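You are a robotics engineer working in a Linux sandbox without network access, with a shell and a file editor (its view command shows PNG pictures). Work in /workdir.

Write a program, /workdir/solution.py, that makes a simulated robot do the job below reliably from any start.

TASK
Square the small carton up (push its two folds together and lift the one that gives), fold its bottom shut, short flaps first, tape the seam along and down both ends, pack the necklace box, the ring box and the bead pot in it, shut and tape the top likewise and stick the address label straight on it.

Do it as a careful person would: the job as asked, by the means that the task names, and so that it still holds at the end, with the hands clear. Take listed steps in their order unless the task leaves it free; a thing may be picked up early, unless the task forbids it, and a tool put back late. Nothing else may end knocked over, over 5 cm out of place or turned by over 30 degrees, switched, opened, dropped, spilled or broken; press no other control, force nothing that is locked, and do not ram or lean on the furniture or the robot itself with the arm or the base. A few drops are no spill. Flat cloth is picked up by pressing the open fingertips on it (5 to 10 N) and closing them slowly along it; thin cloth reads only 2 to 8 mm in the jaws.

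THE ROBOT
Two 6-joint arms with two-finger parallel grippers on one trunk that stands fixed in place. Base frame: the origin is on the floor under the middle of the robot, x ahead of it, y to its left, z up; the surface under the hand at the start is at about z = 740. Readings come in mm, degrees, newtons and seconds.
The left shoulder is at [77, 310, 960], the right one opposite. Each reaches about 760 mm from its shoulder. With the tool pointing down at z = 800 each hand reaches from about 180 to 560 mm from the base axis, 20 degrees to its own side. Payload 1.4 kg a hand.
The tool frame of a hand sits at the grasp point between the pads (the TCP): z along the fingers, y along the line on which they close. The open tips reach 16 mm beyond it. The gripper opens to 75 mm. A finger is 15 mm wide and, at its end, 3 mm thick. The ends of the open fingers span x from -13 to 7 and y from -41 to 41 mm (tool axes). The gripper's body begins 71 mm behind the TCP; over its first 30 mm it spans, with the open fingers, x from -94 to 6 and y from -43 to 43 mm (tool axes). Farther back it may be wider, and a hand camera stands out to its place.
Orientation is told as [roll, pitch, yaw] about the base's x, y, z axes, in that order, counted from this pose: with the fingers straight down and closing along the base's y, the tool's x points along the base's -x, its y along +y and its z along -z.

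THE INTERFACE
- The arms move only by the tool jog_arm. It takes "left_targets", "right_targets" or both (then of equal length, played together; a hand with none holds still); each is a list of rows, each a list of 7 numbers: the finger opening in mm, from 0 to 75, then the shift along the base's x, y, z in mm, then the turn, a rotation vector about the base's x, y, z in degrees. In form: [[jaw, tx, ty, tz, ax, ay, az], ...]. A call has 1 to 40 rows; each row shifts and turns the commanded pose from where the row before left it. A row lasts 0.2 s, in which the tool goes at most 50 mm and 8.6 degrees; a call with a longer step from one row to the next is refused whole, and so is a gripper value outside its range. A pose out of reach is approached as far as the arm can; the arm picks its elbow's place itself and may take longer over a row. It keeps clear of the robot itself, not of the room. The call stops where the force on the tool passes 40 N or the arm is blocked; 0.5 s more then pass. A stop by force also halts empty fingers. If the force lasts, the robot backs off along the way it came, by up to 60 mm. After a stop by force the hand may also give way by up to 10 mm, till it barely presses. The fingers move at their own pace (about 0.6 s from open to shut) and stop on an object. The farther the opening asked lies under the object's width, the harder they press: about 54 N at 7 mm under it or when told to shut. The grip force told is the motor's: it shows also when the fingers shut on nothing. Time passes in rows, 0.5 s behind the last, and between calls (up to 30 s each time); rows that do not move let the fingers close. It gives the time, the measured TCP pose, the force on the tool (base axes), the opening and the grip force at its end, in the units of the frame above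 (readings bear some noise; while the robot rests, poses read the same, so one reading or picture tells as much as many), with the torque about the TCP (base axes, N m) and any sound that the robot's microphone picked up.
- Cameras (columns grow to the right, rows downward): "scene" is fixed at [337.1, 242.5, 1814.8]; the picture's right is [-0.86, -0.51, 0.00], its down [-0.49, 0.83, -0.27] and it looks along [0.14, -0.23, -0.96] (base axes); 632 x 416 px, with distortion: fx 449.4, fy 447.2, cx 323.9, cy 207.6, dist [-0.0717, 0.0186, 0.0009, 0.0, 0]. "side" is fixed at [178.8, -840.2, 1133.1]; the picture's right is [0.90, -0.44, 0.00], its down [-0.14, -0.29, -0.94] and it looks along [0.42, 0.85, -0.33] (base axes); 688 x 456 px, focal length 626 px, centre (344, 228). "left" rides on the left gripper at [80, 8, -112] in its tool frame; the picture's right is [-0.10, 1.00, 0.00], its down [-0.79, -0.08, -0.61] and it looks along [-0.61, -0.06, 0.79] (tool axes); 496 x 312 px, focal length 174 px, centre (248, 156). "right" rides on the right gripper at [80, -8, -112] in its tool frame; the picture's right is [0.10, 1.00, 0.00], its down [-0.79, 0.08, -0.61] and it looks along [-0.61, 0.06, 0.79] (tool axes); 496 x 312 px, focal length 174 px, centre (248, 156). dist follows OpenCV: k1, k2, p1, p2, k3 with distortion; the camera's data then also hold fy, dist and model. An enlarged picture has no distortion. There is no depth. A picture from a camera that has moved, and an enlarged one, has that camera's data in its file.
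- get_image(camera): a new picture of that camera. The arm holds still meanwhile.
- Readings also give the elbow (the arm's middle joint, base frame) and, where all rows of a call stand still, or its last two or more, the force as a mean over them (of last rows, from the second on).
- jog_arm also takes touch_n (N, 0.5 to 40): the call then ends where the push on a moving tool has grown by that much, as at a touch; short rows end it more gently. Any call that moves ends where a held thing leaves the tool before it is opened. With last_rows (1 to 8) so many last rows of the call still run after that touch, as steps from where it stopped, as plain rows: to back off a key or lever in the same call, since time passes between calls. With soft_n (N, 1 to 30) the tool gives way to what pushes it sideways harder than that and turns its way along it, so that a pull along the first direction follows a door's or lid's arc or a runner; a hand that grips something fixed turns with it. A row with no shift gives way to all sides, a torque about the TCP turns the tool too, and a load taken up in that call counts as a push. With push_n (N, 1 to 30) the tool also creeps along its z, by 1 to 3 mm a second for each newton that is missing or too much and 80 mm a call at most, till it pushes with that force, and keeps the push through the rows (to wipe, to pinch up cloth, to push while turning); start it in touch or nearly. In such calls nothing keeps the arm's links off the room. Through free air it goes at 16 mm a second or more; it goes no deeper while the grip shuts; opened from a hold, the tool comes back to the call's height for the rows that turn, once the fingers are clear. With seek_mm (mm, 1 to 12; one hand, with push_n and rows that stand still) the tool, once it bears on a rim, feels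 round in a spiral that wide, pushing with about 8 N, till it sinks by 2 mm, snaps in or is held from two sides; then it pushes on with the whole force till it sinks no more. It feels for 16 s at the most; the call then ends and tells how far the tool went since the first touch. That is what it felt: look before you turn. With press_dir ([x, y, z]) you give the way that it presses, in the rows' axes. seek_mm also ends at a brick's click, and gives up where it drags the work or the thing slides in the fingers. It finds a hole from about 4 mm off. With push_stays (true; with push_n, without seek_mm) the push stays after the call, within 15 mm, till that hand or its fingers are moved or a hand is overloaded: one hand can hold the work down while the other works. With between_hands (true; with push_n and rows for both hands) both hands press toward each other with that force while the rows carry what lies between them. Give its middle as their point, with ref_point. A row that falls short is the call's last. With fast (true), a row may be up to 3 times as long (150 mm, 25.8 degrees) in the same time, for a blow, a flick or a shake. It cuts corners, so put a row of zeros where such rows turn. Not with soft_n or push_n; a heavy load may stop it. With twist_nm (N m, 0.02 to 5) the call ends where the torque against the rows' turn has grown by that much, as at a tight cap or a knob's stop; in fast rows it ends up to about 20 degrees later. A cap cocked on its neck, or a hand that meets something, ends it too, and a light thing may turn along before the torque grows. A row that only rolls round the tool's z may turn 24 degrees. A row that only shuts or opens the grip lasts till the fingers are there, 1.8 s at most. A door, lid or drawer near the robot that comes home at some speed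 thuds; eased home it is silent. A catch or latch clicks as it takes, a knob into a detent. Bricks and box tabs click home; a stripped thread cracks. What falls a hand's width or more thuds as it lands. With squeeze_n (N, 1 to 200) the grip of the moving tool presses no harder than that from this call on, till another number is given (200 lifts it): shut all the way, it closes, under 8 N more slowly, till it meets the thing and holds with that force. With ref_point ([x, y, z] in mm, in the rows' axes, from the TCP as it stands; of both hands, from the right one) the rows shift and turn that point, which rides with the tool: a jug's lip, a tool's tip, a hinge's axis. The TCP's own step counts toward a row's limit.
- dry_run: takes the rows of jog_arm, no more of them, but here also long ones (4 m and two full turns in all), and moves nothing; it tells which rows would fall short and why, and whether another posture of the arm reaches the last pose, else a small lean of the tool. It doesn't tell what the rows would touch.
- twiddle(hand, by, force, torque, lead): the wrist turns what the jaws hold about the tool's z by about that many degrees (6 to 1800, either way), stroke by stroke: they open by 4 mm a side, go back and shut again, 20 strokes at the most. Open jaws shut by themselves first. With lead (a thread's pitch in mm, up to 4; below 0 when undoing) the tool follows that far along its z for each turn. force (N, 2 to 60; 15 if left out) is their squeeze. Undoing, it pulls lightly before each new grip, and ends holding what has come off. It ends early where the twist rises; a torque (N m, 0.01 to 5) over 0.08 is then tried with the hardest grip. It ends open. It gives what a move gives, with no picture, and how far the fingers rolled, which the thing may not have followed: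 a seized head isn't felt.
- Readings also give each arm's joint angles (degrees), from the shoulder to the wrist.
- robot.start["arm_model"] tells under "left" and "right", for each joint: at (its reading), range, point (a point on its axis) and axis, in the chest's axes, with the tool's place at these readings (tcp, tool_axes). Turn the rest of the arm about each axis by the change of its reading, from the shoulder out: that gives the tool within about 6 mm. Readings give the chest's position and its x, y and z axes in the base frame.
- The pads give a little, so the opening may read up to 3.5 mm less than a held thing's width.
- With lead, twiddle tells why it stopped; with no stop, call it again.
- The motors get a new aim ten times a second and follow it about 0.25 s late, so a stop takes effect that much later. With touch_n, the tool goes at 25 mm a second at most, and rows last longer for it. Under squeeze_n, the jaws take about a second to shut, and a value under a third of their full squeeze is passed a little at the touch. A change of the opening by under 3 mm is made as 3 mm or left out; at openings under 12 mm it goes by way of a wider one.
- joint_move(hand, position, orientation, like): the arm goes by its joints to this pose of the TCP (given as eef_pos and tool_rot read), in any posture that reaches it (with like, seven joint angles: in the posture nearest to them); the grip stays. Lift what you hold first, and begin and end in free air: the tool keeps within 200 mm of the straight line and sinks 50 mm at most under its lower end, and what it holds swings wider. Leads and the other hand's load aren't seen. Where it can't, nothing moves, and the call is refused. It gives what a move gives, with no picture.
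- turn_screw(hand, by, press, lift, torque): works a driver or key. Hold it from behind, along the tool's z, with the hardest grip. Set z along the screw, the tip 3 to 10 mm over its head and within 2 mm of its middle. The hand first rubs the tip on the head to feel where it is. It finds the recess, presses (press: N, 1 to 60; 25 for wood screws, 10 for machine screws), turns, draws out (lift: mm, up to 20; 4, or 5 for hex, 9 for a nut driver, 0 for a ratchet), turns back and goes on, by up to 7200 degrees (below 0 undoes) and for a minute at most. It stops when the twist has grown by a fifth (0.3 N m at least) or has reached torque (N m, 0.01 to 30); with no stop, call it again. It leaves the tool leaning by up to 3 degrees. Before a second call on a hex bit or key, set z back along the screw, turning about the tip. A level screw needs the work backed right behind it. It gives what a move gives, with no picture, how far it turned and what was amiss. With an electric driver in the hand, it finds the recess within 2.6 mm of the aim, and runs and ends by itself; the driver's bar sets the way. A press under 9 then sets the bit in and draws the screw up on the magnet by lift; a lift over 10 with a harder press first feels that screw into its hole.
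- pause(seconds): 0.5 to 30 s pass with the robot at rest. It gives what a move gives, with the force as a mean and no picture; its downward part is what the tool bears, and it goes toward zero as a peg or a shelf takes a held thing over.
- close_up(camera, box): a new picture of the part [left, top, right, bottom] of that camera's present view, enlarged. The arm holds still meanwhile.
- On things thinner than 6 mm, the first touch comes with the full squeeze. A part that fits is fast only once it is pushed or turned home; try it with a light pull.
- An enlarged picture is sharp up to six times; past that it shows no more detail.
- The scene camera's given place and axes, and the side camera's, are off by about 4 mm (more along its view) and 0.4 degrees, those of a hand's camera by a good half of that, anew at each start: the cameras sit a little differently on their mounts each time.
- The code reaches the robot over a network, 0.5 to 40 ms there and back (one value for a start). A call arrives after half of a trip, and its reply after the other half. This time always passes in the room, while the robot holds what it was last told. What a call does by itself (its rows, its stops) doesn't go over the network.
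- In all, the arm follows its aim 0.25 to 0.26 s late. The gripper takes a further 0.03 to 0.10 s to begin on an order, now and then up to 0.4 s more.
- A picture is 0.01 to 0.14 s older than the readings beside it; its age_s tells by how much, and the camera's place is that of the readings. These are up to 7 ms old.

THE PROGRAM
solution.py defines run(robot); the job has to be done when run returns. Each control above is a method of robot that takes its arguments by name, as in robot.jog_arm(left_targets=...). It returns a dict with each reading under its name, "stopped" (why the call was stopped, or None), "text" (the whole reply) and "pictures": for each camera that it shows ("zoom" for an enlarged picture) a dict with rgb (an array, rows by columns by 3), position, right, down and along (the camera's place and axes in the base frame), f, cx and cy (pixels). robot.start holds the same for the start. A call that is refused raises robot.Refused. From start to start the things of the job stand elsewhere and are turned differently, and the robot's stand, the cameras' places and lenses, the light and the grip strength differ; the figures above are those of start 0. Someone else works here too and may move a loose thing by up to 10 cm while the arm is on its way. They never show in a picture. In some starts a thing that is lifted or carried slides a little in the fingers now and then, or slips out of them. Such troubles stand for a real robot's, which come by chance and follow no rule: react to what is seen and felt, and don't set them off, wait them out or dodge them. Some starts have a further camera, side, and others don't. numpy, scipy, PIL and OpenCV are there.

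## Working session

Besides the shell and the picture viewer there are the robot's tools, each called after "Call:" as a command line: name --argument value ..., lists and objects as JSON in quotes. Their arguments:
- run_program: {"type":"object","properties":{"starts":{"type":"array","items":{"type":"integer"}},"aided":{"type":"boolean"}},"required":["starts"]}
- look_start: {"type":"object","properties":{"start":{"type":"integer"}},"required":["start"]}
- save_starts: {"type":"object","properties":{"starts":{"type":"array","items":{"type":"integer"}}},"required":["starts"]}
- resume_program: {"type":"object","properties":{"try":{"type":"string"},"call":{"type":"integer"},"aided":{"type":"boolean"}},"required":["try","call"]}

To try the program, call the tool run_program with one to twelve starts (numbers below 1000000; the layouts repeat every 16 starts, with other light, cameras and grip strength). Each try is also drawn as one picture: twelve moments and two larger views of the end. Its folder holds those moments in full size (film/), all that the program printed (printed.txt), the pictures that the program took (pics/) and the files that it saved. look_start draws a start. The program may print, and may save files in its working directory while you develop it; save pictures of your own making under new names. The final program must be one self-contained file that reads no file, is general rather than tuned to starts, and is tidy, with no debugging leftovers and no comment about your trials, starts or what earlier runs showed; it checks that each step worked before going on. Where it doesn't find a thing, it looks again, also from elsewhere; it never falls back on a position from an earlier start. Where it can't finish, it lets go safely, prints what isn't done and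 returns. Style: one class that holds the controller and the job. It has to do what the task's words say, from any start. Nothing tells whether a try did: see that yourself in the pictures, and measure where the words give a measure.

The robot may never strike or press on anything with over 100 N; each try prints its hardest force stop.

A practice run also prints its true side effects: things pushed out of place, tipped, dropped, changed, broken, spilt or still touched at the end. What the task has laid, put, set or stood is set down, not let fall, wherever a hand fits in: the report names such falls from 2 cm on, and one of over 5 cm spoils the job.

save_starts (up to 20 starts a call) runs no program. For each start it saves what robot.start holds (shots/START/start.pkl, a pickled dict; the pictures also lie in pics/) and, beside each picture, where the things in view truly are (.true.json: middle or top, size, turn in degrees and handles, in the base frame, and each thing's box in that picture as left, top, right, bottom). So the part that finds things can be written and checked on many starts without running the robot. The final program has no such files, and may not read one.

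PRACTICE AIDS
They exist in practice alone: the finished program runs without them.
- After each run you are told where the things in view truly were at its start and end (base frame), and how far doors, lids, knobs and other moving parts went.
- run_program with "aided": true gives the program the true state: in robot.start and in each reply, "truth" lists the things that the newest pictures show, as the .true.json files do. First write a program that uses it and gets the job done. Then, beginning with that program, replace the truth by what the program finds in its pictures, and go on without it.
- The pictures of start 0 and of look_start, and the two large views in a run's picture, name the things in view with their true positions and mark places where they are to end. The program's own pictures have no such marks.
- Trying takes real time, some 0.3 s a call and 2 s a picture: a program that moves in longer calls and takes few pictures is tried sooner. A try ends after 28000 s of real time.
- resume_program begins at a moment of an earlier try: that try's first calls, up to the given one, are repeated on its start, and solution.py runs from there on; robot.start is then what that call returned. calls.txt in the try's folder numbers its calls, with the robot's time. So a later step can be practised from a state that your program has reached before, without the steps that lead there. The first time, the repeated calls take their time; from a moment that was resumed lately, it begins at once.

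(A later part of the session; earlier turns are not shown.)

Call:
run_program --starts '[19,27,30]' --aided true

```text
start 19: the program crashed; ended at 0 s after 0 calls; force stops 0; side effects: none; picture: runs/074_start19/film.png
truly, at the start (base frame, mm): small carton middle [449.0, -176.0, 742.0], turned 13.0 degrees; necklace box middle [453.0, 86.0, 753.0], turned -86.0 degrees; small carton inside top [459.0, -220.0, 813.0], turned 13.0 degrees; ring box middle [375.0, 43.0, 758.0], turned -52.0 degrees; bead pot middle [376.0, 126.0, 767.0], turned 144.0 degrees; address label middle [629.0, 96.0, 815.0], turned -112.0 degrees; small carton left top flap middle [401.0, -103.0, 748.0], turned to 0.0 degrees (shut 90.0, open 0.0); small carton left wall middle [420.0, -183.0, 748.0], turned to 2.0 degrees (shut 90.0, open 0.0); small carton front top flap middle [429.0, -92.0, 742.0], turned to 0.0 degrees (shut 90.0, open 0.0); small carton left bottom flap middle [438.0, -263.0, 748.0], turned to 0.0 degrees (shut 90.0, open 0.0); small carton front bottom flap middle [468.0, -260.0, 742.0], turned to 0.0 degrees (shut 90.0, open 0.0); small carton back top flap middle [566.0, -61.0, 751.0], turned to 0.0 degrees (shut 90.0, open 0.0); small carton back wall middle [585.0, -145.0, 751.0], turned to 178.0 degrees (shut 90.0, open 0.0); small carton back bottom flap middle [605.0, -229.0, 751.0], turned to 0.0 degrees (shut 90.0, open 0.0); small carton right top flap middle [596.0, -58.0, 744.0], turned to -0.0 degrees (shut 90.0, open 0.0); small carton right bottom flap middle [633.0, -218.0, 744.0], turned to -0.0 degrees (shut 90.0, open 0.0)
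truly, at the end (base frame, mm): small carton middle [449.0, -176.0, 742.0], turned 13.0 degrees; necklace box middle [453.0, 86.0, 753.0], turned -86.0 degrees; small carton inside top [459.0, -220.0, 813.0], turned 13.0 degrees; ring box middle [375.0, 43.0, 758.0], turned -52.0 degrees; bead pot middle [376.0, 126.0, 767.0], turned 144.0 degrees; address label middle [629.0, 96.0, 815.0], turned -112.0 degrees; small carton left top flap middle [401.0, -103.0, 748.0], turned to 0.0 degrees (shut 90.0, open 0.0); small carton left wall middle [420.0, -183.0, 748.0], turned to 2.0 degrees (shut 90.0, open 0.0); small carton front top flap middle [429.0, -92.0, 742.0], turned to 0.0 degrees (shut 90.0, open 0.0); small carton left bottom flap middle [438.0, -263.0, 748.0], turned to 0.0 degrees (shut 90.0, open 0.0); small carton front bottom flap middle [468.0, -260.0, 742.0], turned to 0.0 degrees (shut 90.0, open 0.0); small carton back top flap middle [566.0, -61.0, 751.0], turned to 0.0 degrees (shut 90.0, open 0.0); small carton back wall middle [585.0, -145.0, 751.0], turned to 178.0 degrees (shut 90.0, open 0.0); small carton back bottom flap middle [605.0, -229.0, 751.0], turned to 0.0 degrees (shut 90.0, open 0.0); small carton right top flap middle [596.0, -58.0, 744.0], turned to -0.0 degrees (shut 90.0, open 0.0); small carton right bottom flap middle [633.0, -218.0, 744.0], turned to -0.0 degrees (shut 90.0, open 0.0)
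truly, parts that move: small carton left top flap turns from 90 (shut) to 0 (open) degrees: 0 at the start, 0 to 0 on the way, 0 at the end; small carton left wall turns from 90 (shut) to 0 (open) degrees: 2 at the start, 2 to 2 on the way, 2 at the end; small carton front top flap turns from 90 (shut) to 0 (open) degrees: 0 at the start, 0 to 0 on the way, 0 at the end; small carton left bottom flap turns from 90 (shut) to 0 (open) degrees: 0 at the start, 0 to 0 on the way, 0 at the end; small carton front bottom flap turns from 90 (shut) to 0 (open) degrees: 0 at the start, 0 to 0 on the way, 0 at the end; small carton back top flap turns from 90 (shut) to 0 (open) degrees: 0 at the start, 0 to 0 on the way, 0 at the end; small carton back wall turns from 90 (shut) to 0 (open) degrees: 178 at the start, 178 to 178 on the way, 178 at the end; small carton back bottom flap turns from 90 (shut) to 0 (open) degrees: 0 at the start, 0 to 0 on the way, 0 at the end
Traceback (most recent call last):
  File "solution.py", line 40, in <module>
    ROOM = [Block(vec(1000, 0, 0), np.eye(3), vec(780, 2000, TABLE)), Block(vec(1020, -200, TABLE), np.eye(3), vec(300, 450, 280)),
                  ^^^
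NameError: name 'vec' is not defined

start 27: the program crashed; ended at 0 s after 0 calls; force stops 0; side effects: none; picture: runs/074_start27/film.png
truly, at the start (base frame, mm): small carton middle [419.0, -272.0, 742.0], turned -63.0 degrees; necklace box middle [412.0, 84.0, 753.0], turned 177.0 degrees; small carton inside top [379.0, -292.0, 813.0], turned -63.0 degrees; ring box middle [364.0, -50.0, 758.0], turned 149.0 degrees; bead pot middle [404.0, 209.0, 767.0], turned 14.0 degrees; address label middle [556.0, 36.0, 815.0], turned -127.0 degrees; small carton left bottom flap middle [332.0, -282.0, 748.0], turned to 0.0 degrees (shut 90.0, open 0.0); small carton front bottom flap middle [342.0, -310.0, 742.0], turned to 0.0 degrees (shut 90.0, open 0.0); small carton left wall middle [405.0, -245.0, 748.0], turned to 2.0 degrees (shut 90.0, open 0.0); small carton back bottom flap middle [405.0, -435.0, 751.0], turned to 0.0 degrees (shut 90.0, open 0.0); small carton left top flap middle [479.0, -208.0, 748.0], turned to 0.0 degrees (shut 90.0, open 0.0); small carton back wall middle [482.0, -396.0, 751.0], turned to 178.0 degrees (shut 90.0, open 0.0); small carton front top flap middle [496.0, -233.0, 742.0], turned to 0.0 degrees (shut 90.0, open 0.0); small carton right bottom flap middle [422.0, -460.0, 744.0], turned to -0.0 degrees (shut 90.0, open 0.0); small carton back top flap middle [559.0, -358.0, 751.0], turned to 0.0 degrees (shut 90.0, open 0.0); red tape gun middle [498.0, -563.0, 769.0], turned 5.0 degrees
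truly, at the end (base frame, mm): small carton middle [419.0, -272.0, 742.0], turned -63.0 degrees; necklace box middle [412.0, 84.0, 753.0], turned 177.0 degrees; small carton inside top [379.0, -292.0, 813.0], turned -63.0 degrees; ring box middle [364.0, -50.0, 758.0], turned 149.0 degrees; bead pot middle [404.0, 209.0, 767.0], turned 14.0 degrees; address label middle [556.0, 36.0, 815.0], turned -127.0 degrees; small carton left bottom flap middle [332.0, -282.0, 748.0], turned to 0.0 degrees (shut 90.0, open 0.0); small carton front bottom flap middle [342.0, -310.0, 742.0], turned to 0.0 degrees (shut 90.0, open 0.0); small carton left wall middle [405.0, -245.0, 748.0], turned to 2.0 degrees (shut 90.0, open 0.0); small carton back bottom flap middle [405.0, -435.0, 751.0], turned to 0.0 degrees (shut 90.0, open 0.0); small carton left top flap middle [479.0, -208.0, 748.0], turned to 0.0 degrees (shut 90.0, open 0.0); small carton back wall middle [482.0, -396.0, 751.0], turned to 178.0 degrees (shut 90.0, open 0.0); small carton front top flap middle [496.0, -233.0, 742.0], turned to 0.0 degrees (shut 90.0, open 0.0); small carton right bottom flap middle [422.0, -460.0, 744.0], turned to -0.0 degrees (shut 90.0, open 0.0); small carton back top flap middle [559.0, -358.0, 751.0], turned to 0.0 degrees (shut 90.0, open 0.0); red tape gun middle [498.0, -563.0, 769.0], turned 5.0 degrees
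truly, parts that move: small carton left bottom flap turns from 90 (shut) to 0 (open) degrees: 0 at the start, 0 to 0 on the way, 0 at the end; small carton front bottom flap turns from 90 (shut) to 0 (open) degrees: 0 at the start, 0 to 0 on the way, 0 at the end; small carton left wall turns from 90 (shut) to 0 (open) degrees: 2 at the start, 2 to 2 on the way, 2 at the end; small carton back bottom flap turns from 90 (shut) to 0 (open) degrees: 0 at the start, 0 to 0 on the way, 0 at the end; small carton left top flap turns from 90 (shut) to 0 (open) degrees: 0 at the start, 0 to 0 on the way, 0 at the end; small carton back wall turns from 90 (shut) to 0 (open) degrees: 178 at the start, 178 to 178 on the way, 178 at the end; small carton front top flap turns from 90 (shut) to 0 (open) degrees: 0 at the start, 0 to 0 on the way, 0 at the end; small carton right bottom flap turns from 90 (shut) to 0 (open) degrees: -0 at the start, -0 to -0 on the way, -0 at the end
Traceback (most recent call last):
  File "solution.py", line 40, in <module>
    ROOM = [Block(vec(1000, 0, 0), np.eye(3), vec(780, 2000, TABLE)), Block(vec(1020, -200, TABLE), np.eye(3), vec(300, 450, 280)),
                  ^^^
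NameError: name 'vec' is not defined

start 30: the program crashed; ended at 0 s after 0 calls; force stops 0; side effects: none; picture: runs/074_start30/film.png
truly, at the start (base frame, mm): small carton middle [424.0, -192.0, 742.0], turned -79.0 degrees; necklace box middle [420.0, 10.0, 753.0], turned -94.0 degrees; small carton inside top [380.0, -200.0, 813.0], turned -79.0 degrees; ring box middle [277.0, -38.0, 758.0], turned -146.0 degrees; bead pot middle [398.0, 134.0, 767.0], turned 72.0 degrees; address label middle [538.0, 30.0, 815.0], turned -90.0 degrees; small carton front bottom flap middle [339.0, -208.0, 742.0], turned to 0.0 degrees (shut 90.0, open 0.0); small carton left bottom flap middle [337.0, -178.0, 748.0], turned to 0.0 degrees (shut 90.0, open 0.0); small carton back bottom flap middle [365.0, -345.0, 751.0], turned to 0.0 degrees (shut 90.0, open 0.0); small carton right bottom flap middle [375.0, -374.0, 744.0], turned to -0.0 degrees (shut 90.0, open 0.0); small carton left wall middle [418.0, -162.0, 748.0], turned to 2.0 degrees (shut 90.0, open 0.0); small carton back wall middle [450.0, -329.0, 751.0], turned to 178.0 degrees (shut 90.0, open 0.0); small carton right wall middle [456.0, -359.0, 744.0], turned to 2.0 degrees (shut 90.0, open 0.0); small carton left top flap middle [499.0, -147.0, 748.0], turned to 0.0 degrees (shut 90.0, open 0.0); small carton front top flap middle [509.0, -176.0, 742.0], turned to 0.0 degrees (shut 90.0, open 0.0); small carton back top flap middle [535.0, -313.0, 751.0], turned to 0.0 degrees (shut 90.0, open 0.0)
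truly, at the end (base frame, mm): small carton middle [424.0, -192.0, 742.0], turned -79.0 degrees; necklace box middle [420.0, 10.0, 753.0], turned -94.0 degrees; small carton inside top [380.0, -200.0, 813.0], turned -79.0 degrees; ring box middle [277.0, -38.0, 758.0], turned -146.0 degrees; bead pot middle [398.0, 134.0, 767.0], turned 72.0 degrees; address label middle [538.0, 30.0, 815.0], turned -90.0 degrees; small carton front bottom flap middle [339.0, -208.0, 742.0], turned to 0.0 degrees (shut 90.0, open 0.0); small carton left bottom flap middle [337.0, -178.0, 748.0], turned to 0.0 degrees (shut 90.0, open 0.0); small carton back bottom flap middle [365.0, -345.0, 751.0], turned to 0.0 degrees (shut 90.0, open 0.0); small carton right bottom flap middle [375.0, -374.0, 744.0], turned to -0.0 degrees (shut 90.0, open 0.0); small carton left wall middle [418.0, -162.0, 748.0], turned to 2.0 degrees (shut 90.0, open 0.0); small carton back wall middle [450.0, -329.0, 751.0], turned to 178.0 degrees (shut 90.0, open 0.0); small carton right wall middle [456.0, -359.0, 744.0], turned to 2.0 degrees (shut 90.0, open 0.0); small carton left top flap middle [499.0, -147.0, 748.0], turned to 0.0 degrees (shut 90.0, open 0.0); small carton front top flap middle [509.0, -176.0, 742.0], turned to 0.0 degrees (shut 90.0, open 0.0); small carton back top flap middle [535.0, -313.0, 751.0], turned to 0.0 degrees (shut 90.0, open 0.0)
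truly, parts that move: small carton front bottom flap turns from 90 (shut) to 0 (open) degrees: 0 at the start, 0 to 0 on the way, 0 at the end; small carton left bottom flap turns from 90 (shut) to 0 (open) degrees: 0 at the start, 0 to 0 on the way, 0 at the end; small carton back bottom flap turns from 90 (shut) to 0 (open) degrees: 0 at the start, 0 to 0 on the way, 0 at the end; small carton right bottom flap turns from 90 (shut) to 0 (open) degrees: -0 at the start, -0 to -0 on the way, -0 at the end; small carton left wall turns from 90 (shut) to 0 (open) degrees: 2 at the start, 2 to 2 on the way, 2 at the end; small carton back wall turns from 90 (shut) to 0 (open) degrees: 178 at the start, 178 to 178 on the way, 178 at the end; small carton right wall turns from 90 (shut) to 0 (open) degrees: 2 at the start, 2 to 2 on the way, 2 at the end; small carton left top flap turns from 90 (shut) to 0 (open) degrees: 0 at the start, 0 to 0 on the way, 0 at the end
Traceback (most recent call last):
  File "solution.py", line 40, in <module>
    ROOM = [Block(vec(1000, 0, 0), np.eye(3), vec(780, 2000, TABLE)), Block(vec(1020, -200, TABLE), np.eye(3), vec(300, 450, 280)),
                  ^^^
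NameError: name 'vec' is not defined
```

```bash
cd /workdir; for d in runs/074_start*; do cut -c1-330 $d/log.txt | awk '/IK#/{if(!(($1) in s)){s[$1]=1;print};next}{print}' | sed 's/array//g'; done
```

```text
cut: runs/074_start19/log.txt: No such file or directory
cut: runs/074_start27/log.txt: No such file or directory
cut: runs/074_start30/log.txt: No such file or directory
```

```bash
cd /workdir && ls && wc -l src/*.py dev/t?.py && cat mk.sh && cat src/00_head.py
```

```text
__pycache__
ck
dev
last.sh
log.txt
mk.sh
old
pics
pics.sh
res.sh
runs
shots
solution.py
src
start0
tools
view
  194 src/00_head.py
   98 src/05_sight.py
   73 src/06_things.py
  207 src/10_motion.py
  221 src/20_look.py
  105 src/30_goods.py
  107 src/40_square.py
   72 src/90_dev.py
   70 dev/t0.py
   82 dev/t1.py
   81 dev/t2.py
   72 dev/t3.py
 1382 total
#!/bin/bash
cd /workdir; cat src/[0-8]*.py src/90_dev.py "$@" > solution.py; python3 -m py_compile solution.py
"""Squares a carton up, shuts and tapes its bottom, packs it, shuts and tapes its top and labels it.

Units are mm, degrees and newtons, in the robot's base frame as the scene camera sees it.
"""
import re
from collections import namedtuple
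from itertools import product

import cv2
import numpy as np
from scipy.optimize import least_squares
from scipy.spatial.transform import Rotation

X, Y, Z = np.eye(3)
NONE = np.zeros(3)
TABLE = 740.0
DOWN = np.diag([-1.0, 1.0, -1.0])           # tool axes with the fingers straight down
TIP = np.array([0.0, 0.0, 16.0])            # the fingertips in the tool's frame
LENS = np.array([80.0, 0.0, -112.0])        # a hand's camera in the tool's frame
SIDE = {"left": 1, "right": -1}
OTHER = {"left": "right", "right": "left"}

# The arms: link lengths, joint ranges and joint stiffness (N m / rad).
UPPER, FORE, LINK = 264.0, np.hypot(245, 60), 74.0
BEND = np.degrees(np.arctan2(60, 245))
HAND = np.array([44.0, 0.0, 166.3])
RANGE = np.array([[-148, 173], [-88, 118], [2, 175], [-88, 88], [2, 178], [-118, 118]], float)
STIFF = np.array([80.0, 80.0, 80.0, 10.0, 10.0, 10.0])
# How far an arm may differ from its readings: six joint zeros, its base's place and its camera's place.
SKEW_SPREAD = np.array([0.7, 0.4, 0.5, 2.5, 1.5, 3.0, 15, 12, 4, 2.5, 2.5, 2.5])

# Where a hand is wanted: TCP, tool axes, opening, and the force and the torque about the TCP that it exerts.
Way = namedtuple("Way", "p R jaw force torque")
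# A block: its middle, its axes and half of its size.
Block = namedtuple("Block", "p R half")
# A picture: the camera, three colour maps (logarithms, 0 on the table top) and where the robot hides nothing.
View = namedtuple("View", "p R f centre red yellow light free")

# The table, the part of it where the instructions stand, and the robot's stand.
ROOM = [Block(vec(1000, 0, 0), np.eye(3), vec(780, 2000, TABLE)), Block(vec(1020, -200, TABLE), np.eye(3), vec(300, 450, 280)),
        Block(vec(0, 0, 460), np.eye(3), vec(110, 400, 480))]


class Trouble(Exception):
    """A step has failed."""


# -------------------------------------------------------------------- geometry

def vec(*values):
    return np.array(values, float)


def norm(v):
    return np.linalg.norm(v, axis=-1)


def unit(v):
    return v / norm(v)


def sin(degrees):
    return np.sin(np.radians(degrees))


def cos(degrees):
    return np.cos(np.radians(degrees))


def heading(v):
    return np.degrees(np.arctan2(v[1], v[0]))


def level(degrees):
    """The level direction with this heading."""
    return vec(cos(degrees), sin(degrees), 0)


def nearest(angle, to, period=360):
    return to + (angle - to + period / 2) % period - period / 2


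def turn(axis, degrees=1.0):
    """The matrix of a turn about an axis, or of a rotation vector in degrees."""
    return cv2.Rodrigues(np.radians(np.asarray(axis, float) * degrees))[0]


def turn_vector(R):
    return np.degrees(Rotation.from_matrix(R).as_rotvec())


def axes(z, x):
    """Tool axes with the fingers along z and the camera's side towards x."""
    z = unit(z)
    x = unit(x - z * (x @ z))
    return np.column_stack([x, np.cross(z, x), z])


def grid(xs, ys, zs):
    return np.array(list(product(xs, ys, zs)), float)


def corners(block, grow=0.0):
    return block.p + (grid(*[(-1, 1)] * 3) * (block.half + grow)) @ block.R.T


def around(points, yaw):
    """The upright block, turned by yaw, that holds some points."""
    R = turn(Z, yaw)
    low, high = (points @ R).min(axis=0), (points @ R).max(axis=0)
    return Block(R @ (low + high) / 2, R, (high - low) / 2)


def outside(points, block):
    """How far the nearest of some points lies outside a block (below 0: inside)."""
    beyond = np.abs((points - block.p) @ block.R) - block.half
    return (norm(np.maximum(beyond, 0)) + np.minimum(beyond.max(axis=1), 0)).min()


# -------------------------------------------------------------------- the arms

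def joints_for(hand, p, R):
    """The joint angles for a tool pose."""
    side = SIDE[hand]
    wrist = p - R @ HAND - vec(60, 300 * side, 960)
    swing = heading(wrist)
    local = turn(Z, -swing) @ R
    pitch = np.degrees(np.arctan2(-local[2, 2], local[0, 2]))
    yaw = np.degrees(np.arcsin(np.clip(local[1, 2], -1, 1)))
    rest = (turn(Y, pitch) @ turn(Z, yaw)).T @ local
    roll = np.degrees(np.arctan2(rest[2, 1], rest[1, 1]))
    out, up = np.hypot(*wrist[:2]) - 20 - LINK * cos(pitch), wrist[2] + LINK * sin(pitch)
    elbow = np.degrees(np.arccos(np.clip((out ** 2 + up ** 2 - UPPER ** 2 - FORE ** 2) / (2 * UPPER * FORE), -1, 1)))
    shoulder = np.degrees(np.arctan2(out, up) - np.arctan2(FORE * sin(elbow), UPPER + FORE * cos(elbow)))
    return vec(-side * swing, shoulder, elbow + BEND, pitch - (shoulder + elbow + BEND - 90), 90 + side * yaw, -side * roll)


def chain(hand, q):
    """Points on the six joints' axes, those axes, the TCP and the tool axes at some joint angles."""
    side = SIDE[hand]
    base, R1 = vec(60, 300 * side, 960), turn(Z, -side * q[0])
    shoulder = base + R1 @ vec(20, 0, 0)
    elbow = shoulder + R1 @ turn(Y, q[1]) @ vec(0, 0, UPPER)
    R3 = R1 @ turn(Y, q[1] + q[2] - 90)
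    fourth = elbow + R3 @ vec(245, 0, 60)
    R4 = R3 @ turn(Y, q[3])
    wrist = fourth + R4 @ vec(LINK, 0, 0)
    R = R4 @ turn(Z, side * (q[4] - 90)) @ turn(X, -side * q[5]) @ turn(Y, 90)
    points = np.array([base, shoulder, elbow, fourth, wrist, wrist])
    hinges = np.array([-side * Z, R1[:, 1], R1[:, 1], R1[:, 1], side * R4[:, 2], -side * R[:, 2]])
    return points, hinges, wrist + R @ HAND, R


def leeway(hand, q):
    """About how many degrees a posture keeps from the joints' ends, a stretched elbow and the robot's body."""
    wrist = chain(hand, q)[0][3:5]
    body = wrist[:, 0] - np.interp(wrist[:, 2], [860, 900, 940, 1000], [212, 186, 122, 90])
    return min((q - RANGE[:, 0]).min(), (RANGE[:, 1] - q).min(), (q[2] - BEND - 12) / 2, body.min() / 3)


def spine(hand, q):
    """Points along the middle of an arm, from the shoulder into the hand."""
    points, _, p, R = chain(hand, q)
    knots = [*points[1:5], p + R @ vec(0, 0, -86)]
    return np.vstack([np.linspace(a, b, count) for a, b, count in zip(knots, knots[1:], (8, 12, 4, 5))])


def hand_parts(jaw):
    """The fingers, the gripper's body, its motor and the camera as convex parts in the tool's frame."""
    sections = ((-8, 16, 3), (-25, -5, 7), (-60, -35, 15), (-100, -52, 24), (-94, -71, 24))
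    fingers = [np.vstack([grid((7, x / 2, x), (s * jaw / 2, s * (jaw / 2 + thick)), (z,)) for x, z, thick in sections])
               for s in (1, -1)]
    return fingers + [grid((6, -44, -94), (-43, 0, 43), (-71, -101)), grid((-14, -74), (-30, 30), (-130, -166, -195)),
                      grid((10, 40, 68, 92), (-20, 20), (-100, -124))]


def touch(point, R, jaw=0.0, push=NONE, at=TIP):
    """The way that brings the tool's point `at` to a point and pushes there."""
    lever = R @ at
    return Way(point - lever, R, jaw, np.asarray(push, float), np.cross(lever, push) / 1000)


def grasp_axes(side, tilt=0.0, lean=0.0):
    """Tool axes for a grip from above with the camera on a side; a tilt takes the hand away from that side."""
    R = axes(-Z, side)
    return turn(R[:, 0], lean) @ turn(R[:, 1], tilt) @ R


def between(a, b, share):
    R = turn(turn_vector(b.R @ a.R.T), share) @ a.R
    return Way(a.p + (b.p - a.p) * share, R, b.jaw, a.force + (b.force - a.force) * share,
               a.torque + (b.torque - a.torque) * share)
```

```bash
cd /workdir && cat src/05_sight.py src/06_things.py
```

```text
# -------------------------------------------------------------------- pictures

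def project(view, points):
    local = (points - view.p) @ view.R
    return local[..., :2] / np.maximum(local[..., 2:], 5) * view.f + view.centre


def on_level(view, pixel, z=TABLE):
    """The point at a height that a pixel shows."""
    ray = view.R @ vec(*(pixel - view.centre) / view.f, 1)
    return view.p + ray * (z - view.p[2]) / ray[2]


def nudged(view, change):
    """The same picture, as taken by a camera that is shifted and turned."""
    return view._replace(p=view.p + change[:3], R=turn(change[3:]) @ view.R)


def sample(view, image, points):
    """The values of an image at a sheet of points in the room."""
    where = (project(view, points) - 0.5).astype(np.float32)
    return cv2.remap(image.astype(np.float32), where[..., 0], where[..., 1], cv2.INTER_LINEAR)


def silhouette(view, parts, window=None, fine=1):
    """The share of each pixel that convex parts cover; the window is (left, top, columns, rows, pixel size)."""
    left, top, columns, rows, size = window or (0, 0, *view.light.shape[::-1], 1)
    canvas = np.zeros((rows * fine, columns * fine), np.uint8)
    for part in parts:
        points = np.clip((project(view, part) - (left, top)) * fine / size - 0.5, -8000, 8000)
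        cv2.fillConvexPoly(canvas, cv2.convexHull(np.round(points * 16).astype(np.int32)), 255, cv2.LINE_8, 4)
    return cv2.resize(canvas, (columns, rows), interpolation=cv2.INTER_AREA).astype(np.float32) / 255


def search(sight, shape, guess, yaws, region):
    """The pose, within a region of the table, at which a shape covers a mask best."""
    view, mask, known = sight
    rows, columns = np.array(mask.shape) // 2
    evidence = cv2.resize((mask * known + 0.3 * ~known).astype(np.float32), (columns, rows), interpolation=cv2.INTER_AREA)
    allowed = silhouette(view, region, (0, 0, columns, rows, 2)) > 0
    anchor = project(view, vec(*guess[:2], TABLE))
    best = (-np.inf, guess)
    for yaw in yaws:
        parts = shape([*guess[:2], yaw, *guess[3:]])
        radius = min(int(np.abs(project(view, np.vstack(parts)) - anchor).max() / 2) + 5, columns)
        cover = silhouette(view, parts, (*(anchor - 2 * radius - 1), 2 * radius + 1, 2 * radius + 1, 2))
        rim = cv2.dilate(cover, np.ones((7, 7))) - cover
        score = cv2.filter2D(evidence, -1, cover / (cover.sum() + 1) - 0.5 * rim / (rim.sum() + 1), borderType=cv2.BORDER_CONSTANT)
        _, top, _, pixel = cv2.minMaxLoc(np.where(allowed, score, -1))
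        if top > best[0]:
            best = (top, [*on_level(view, 2 * vec(*pixel) + 1)[:2], yaw, *guess[3:]])
    return vec(*best[1])


def fit(sights, shape, guess, spread, blurs=(7, 4, 2, 1, 1), moved=lambda view, x: view):
    """Fit the silhouette of shape(x) to masks; a sight is a view, a mask and where that mask can be trusted.

    Gives x, its information matrix, and the share of the silhouette that is wrong or could not be seen."""
    guess, spread = np.array(guess, float), np.maximum(spread, 1e-6)
    crops = []
    for view, mask, known in sights:
        points = project(view, np.vstack(shape(guess)))
        extent = np.ptp(points, axis=0).max()
        low = np.maximum(points.min(axis=0) - 0.25 * extent - 6, 0).astype(int)
        high = np.minimum(points.max(axis=0) + 0.25 * extent + 6, mask.shape[::-1]).astype(int)
        size = max(1, round((high - low).max() / 220))
        columns, rows = (high - low) // size
        if min(columns, rows) > 8:
            cut = np.s_[low[1]:low[1] + rows * size, low[0]:low[0] + columns * size]
            crops.append((view, (*low, columns, rows, size), *(
                cv2.resize(image[cut].astype(np.float32), (columns, rows), interpolation=cv2.INTER_AREA)
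                for image in (mask * known, known))))
    if not crops:
        return guess, np.diag(spread ** -2), 1.0

    def misfit(x, blur):
        parts = shape(x)
        return np.concatenate([
            cv2.GaussianBlur(silhouette(moved(view, x), parts, window, 4) * known - mask, (0, 0), blur)
            [::blur, ::blur].ravel() for view, window, mask, known in crops]) * blur ** 1.5

    x = guess.copy()
    for blur in blurs:
        for _ in range(3):
            miss, steps = misfit(x, blur), spread * 0.02 * (blur + 1)
            slopes = np.column_stack([misfit(x + step, blur) - misfit(x - step, blur) if step.max() > 1e-5 else 0 * miss
                                      for step in np.diag(steps)]) / (2 * steps)
            information = slopes.T @ slopes + np.diag(spread ** -2)
            x -= np.linalg.solve(information, slopes.T @ miss + (x - guess) / spread ** 2)
    wrong = seen = whole = 0.0
    for view, window, mask, known in crops:
        cover = silhouette(moved(view, x), shape(x), window, 4)
        close = cv2.blur(cover, (max(window[2:4]) // 10,) * 2) > 0.01
        wrong += np.abs(cover * known - mask)[close].sum()
        seen, whole = seen + (cover * known).sum(), whole + cover.sum()
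    return x, information, wrong / seen if seen > 0.3 * whole > 0 else 1.0


# -------------------------------------------------------------------- the things
# A thing's pose begins with x, y and yaw; its shape is a list of convex parts.

def placed(parts, x, y, yaw):
    return [part @ turn(Z, yaw).T + vec(x, y, TABLE) for part in parts]


def disc(x, y, radius, heights):
    return np.array([vec(x, y, z) + radius * level(a) for a in range(0, 360, 15) for z in heights])


def rigid(*parts):
    return lambda pose: placed(parts, *pose[:3])


def panel(x0, z0, x1, z1, half):
    return np.vstack([grid((x,), (-half, half), (z - 1.7, z + 1.7)) for x, z in ((x0, z0), (x1, z1))])


def carton(pose):
    """The opened carton: the middle of its walls (x, y, yaw of the seam, height), its tilt about the seam, how far
    its walls are off square, and the angles of its flaps: the upper ones (left, right, near, far), all lower ones."""
    x, y, yaw, height, tilt, skewed, *upper, lower = pose
    parts = []
    for out, (half, reach, hinge), angle in zip((-X, X, -Y, Y), ((72, 101.7, 47),) * 2 + ((102, 71.7, 50.5),) * 2, upper):
        along = np.cross(Z, out) * half
        for knots in ([(0, -hinge), (0, hinge)], *([(0, end * hinge), (70 * sin(a), end * (hinge + 70 * cos(a)))]
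                                                   for end, a in ((1, angle), (-1, lower)))):
            parts.append(np.array([out * (reach - inward + t) + Z * (z + u) + along * s for inward, z in knots
                                   for s, t, u in product((-1, 1), (-1.7, 1.7), (-1.2, 1.2))]))
    form = turn(X, -tilt) @ np.array([[1, -sin(skewed), 0], [0, cos(skewed), 0], [0, 0, 1]])
    return placed([part @ form.T + Z * height for part in parts], x, y, yaw)


def ramp(values, low, high):
    return np.clip((values - low) / (high - low), 0, 1)


def card_colour(view):
    return ramp(view.yellow, 0.11, 0.18) * ramp(view.red, 0.1, 0.16) * ramp(view.red, 1.0, 0.8)


def label_colour(view):
    white = ramp(view.light, 0.1, 0.22).astype(np.float32)
    return cv2.morphologyEx(white, cv2.MORPH_CLOSE, cv2.getStructuringElement(cv2.MORPH_ELLIPSE, (7, 7)))


# For each thing: its shape, how much a pixel looks like it, and after how many degrees it looks the same again.
# The flat carton's pose is the middle of the wall that lies on the table, heading for the fold that has to come up.
Kind = namedtuple("Kind", "shape colour period")
KINDS = {
    "tape gun": Kind(rigid(disc(41.5, 4.3, 52, (5, 53)), grid((-151, -22), (-33, -11), (17, 41))),
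                     lambda view: ramp(view.red, 0.3, 0.38), 360),
    "flat carton": Kind(rigid(panel(-97.5, 1.7, 99, 1.7, 121), panel(99, 1.7, 237, 6.5, 116.5), panel(-97, 5.5, 41, 10.5, 116.5),
                              panel(41, 11, 237.5, 11, 121), panel(-100, 3, 240, 9, 50)), card_colour, 180),
    "carton": Kind(carton, card_colour, 180),
    "feeder": Kind(rigid(grid((-60, 60), (-60, 60), (0, 73))),
                   lambda view: np.maximum(ramp(view.light, -0.45, -0.65), 0.8 * label_colour(view)), 90),
    "label": Kind(rigid(grid((-45, 45), (-30, 30), (75,))), label_colour, 180),
    "necklace box": Kind(rigid(grid((-70, 70), (-22, 22), (0, 26))),
                         lambda view: ramp(view.yellow - view.red, 0.1, 0.18) * ramp(view.yellow, 0.14, 0.22), 180),
    "ring box": Kind(rigid(grid((-25, 25), (-25, 25), (0, 36))),
                     lambda view: np.maximum(ramp(view.yellow, -0.06, -0.14) * ramp(view.light, -0.2, -0.4),
                                             ramp(view.light, -0.7, -0.9)), 90),
    "bead pot": Kind(rigid(disc(0, 0, 24, (50, 55)), disc(0, 0, 22, (2, 36))),
                     lambda view: ramp(view.red - view.yellow, 0.035, 0.065) * ramp(view.light, -0.8, -0.6), 15),
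}
GUN_HEAD = grid((70, 156), (-66, 0), (0, 58))       # the gun's dark parts, which its shape leaves out
GOODS = {"necklace box": vec(140, 44, 26), "ring box": vec(50, 50, 36), "bead pot": vec(48, 48, 55)}
# Where the carton stands while its flaps are folded and while it is taped: x, y and the yaw of its seam.
FOLDING, TAPING = vec(465, -175, -54), vec(440, -100, -51)
```

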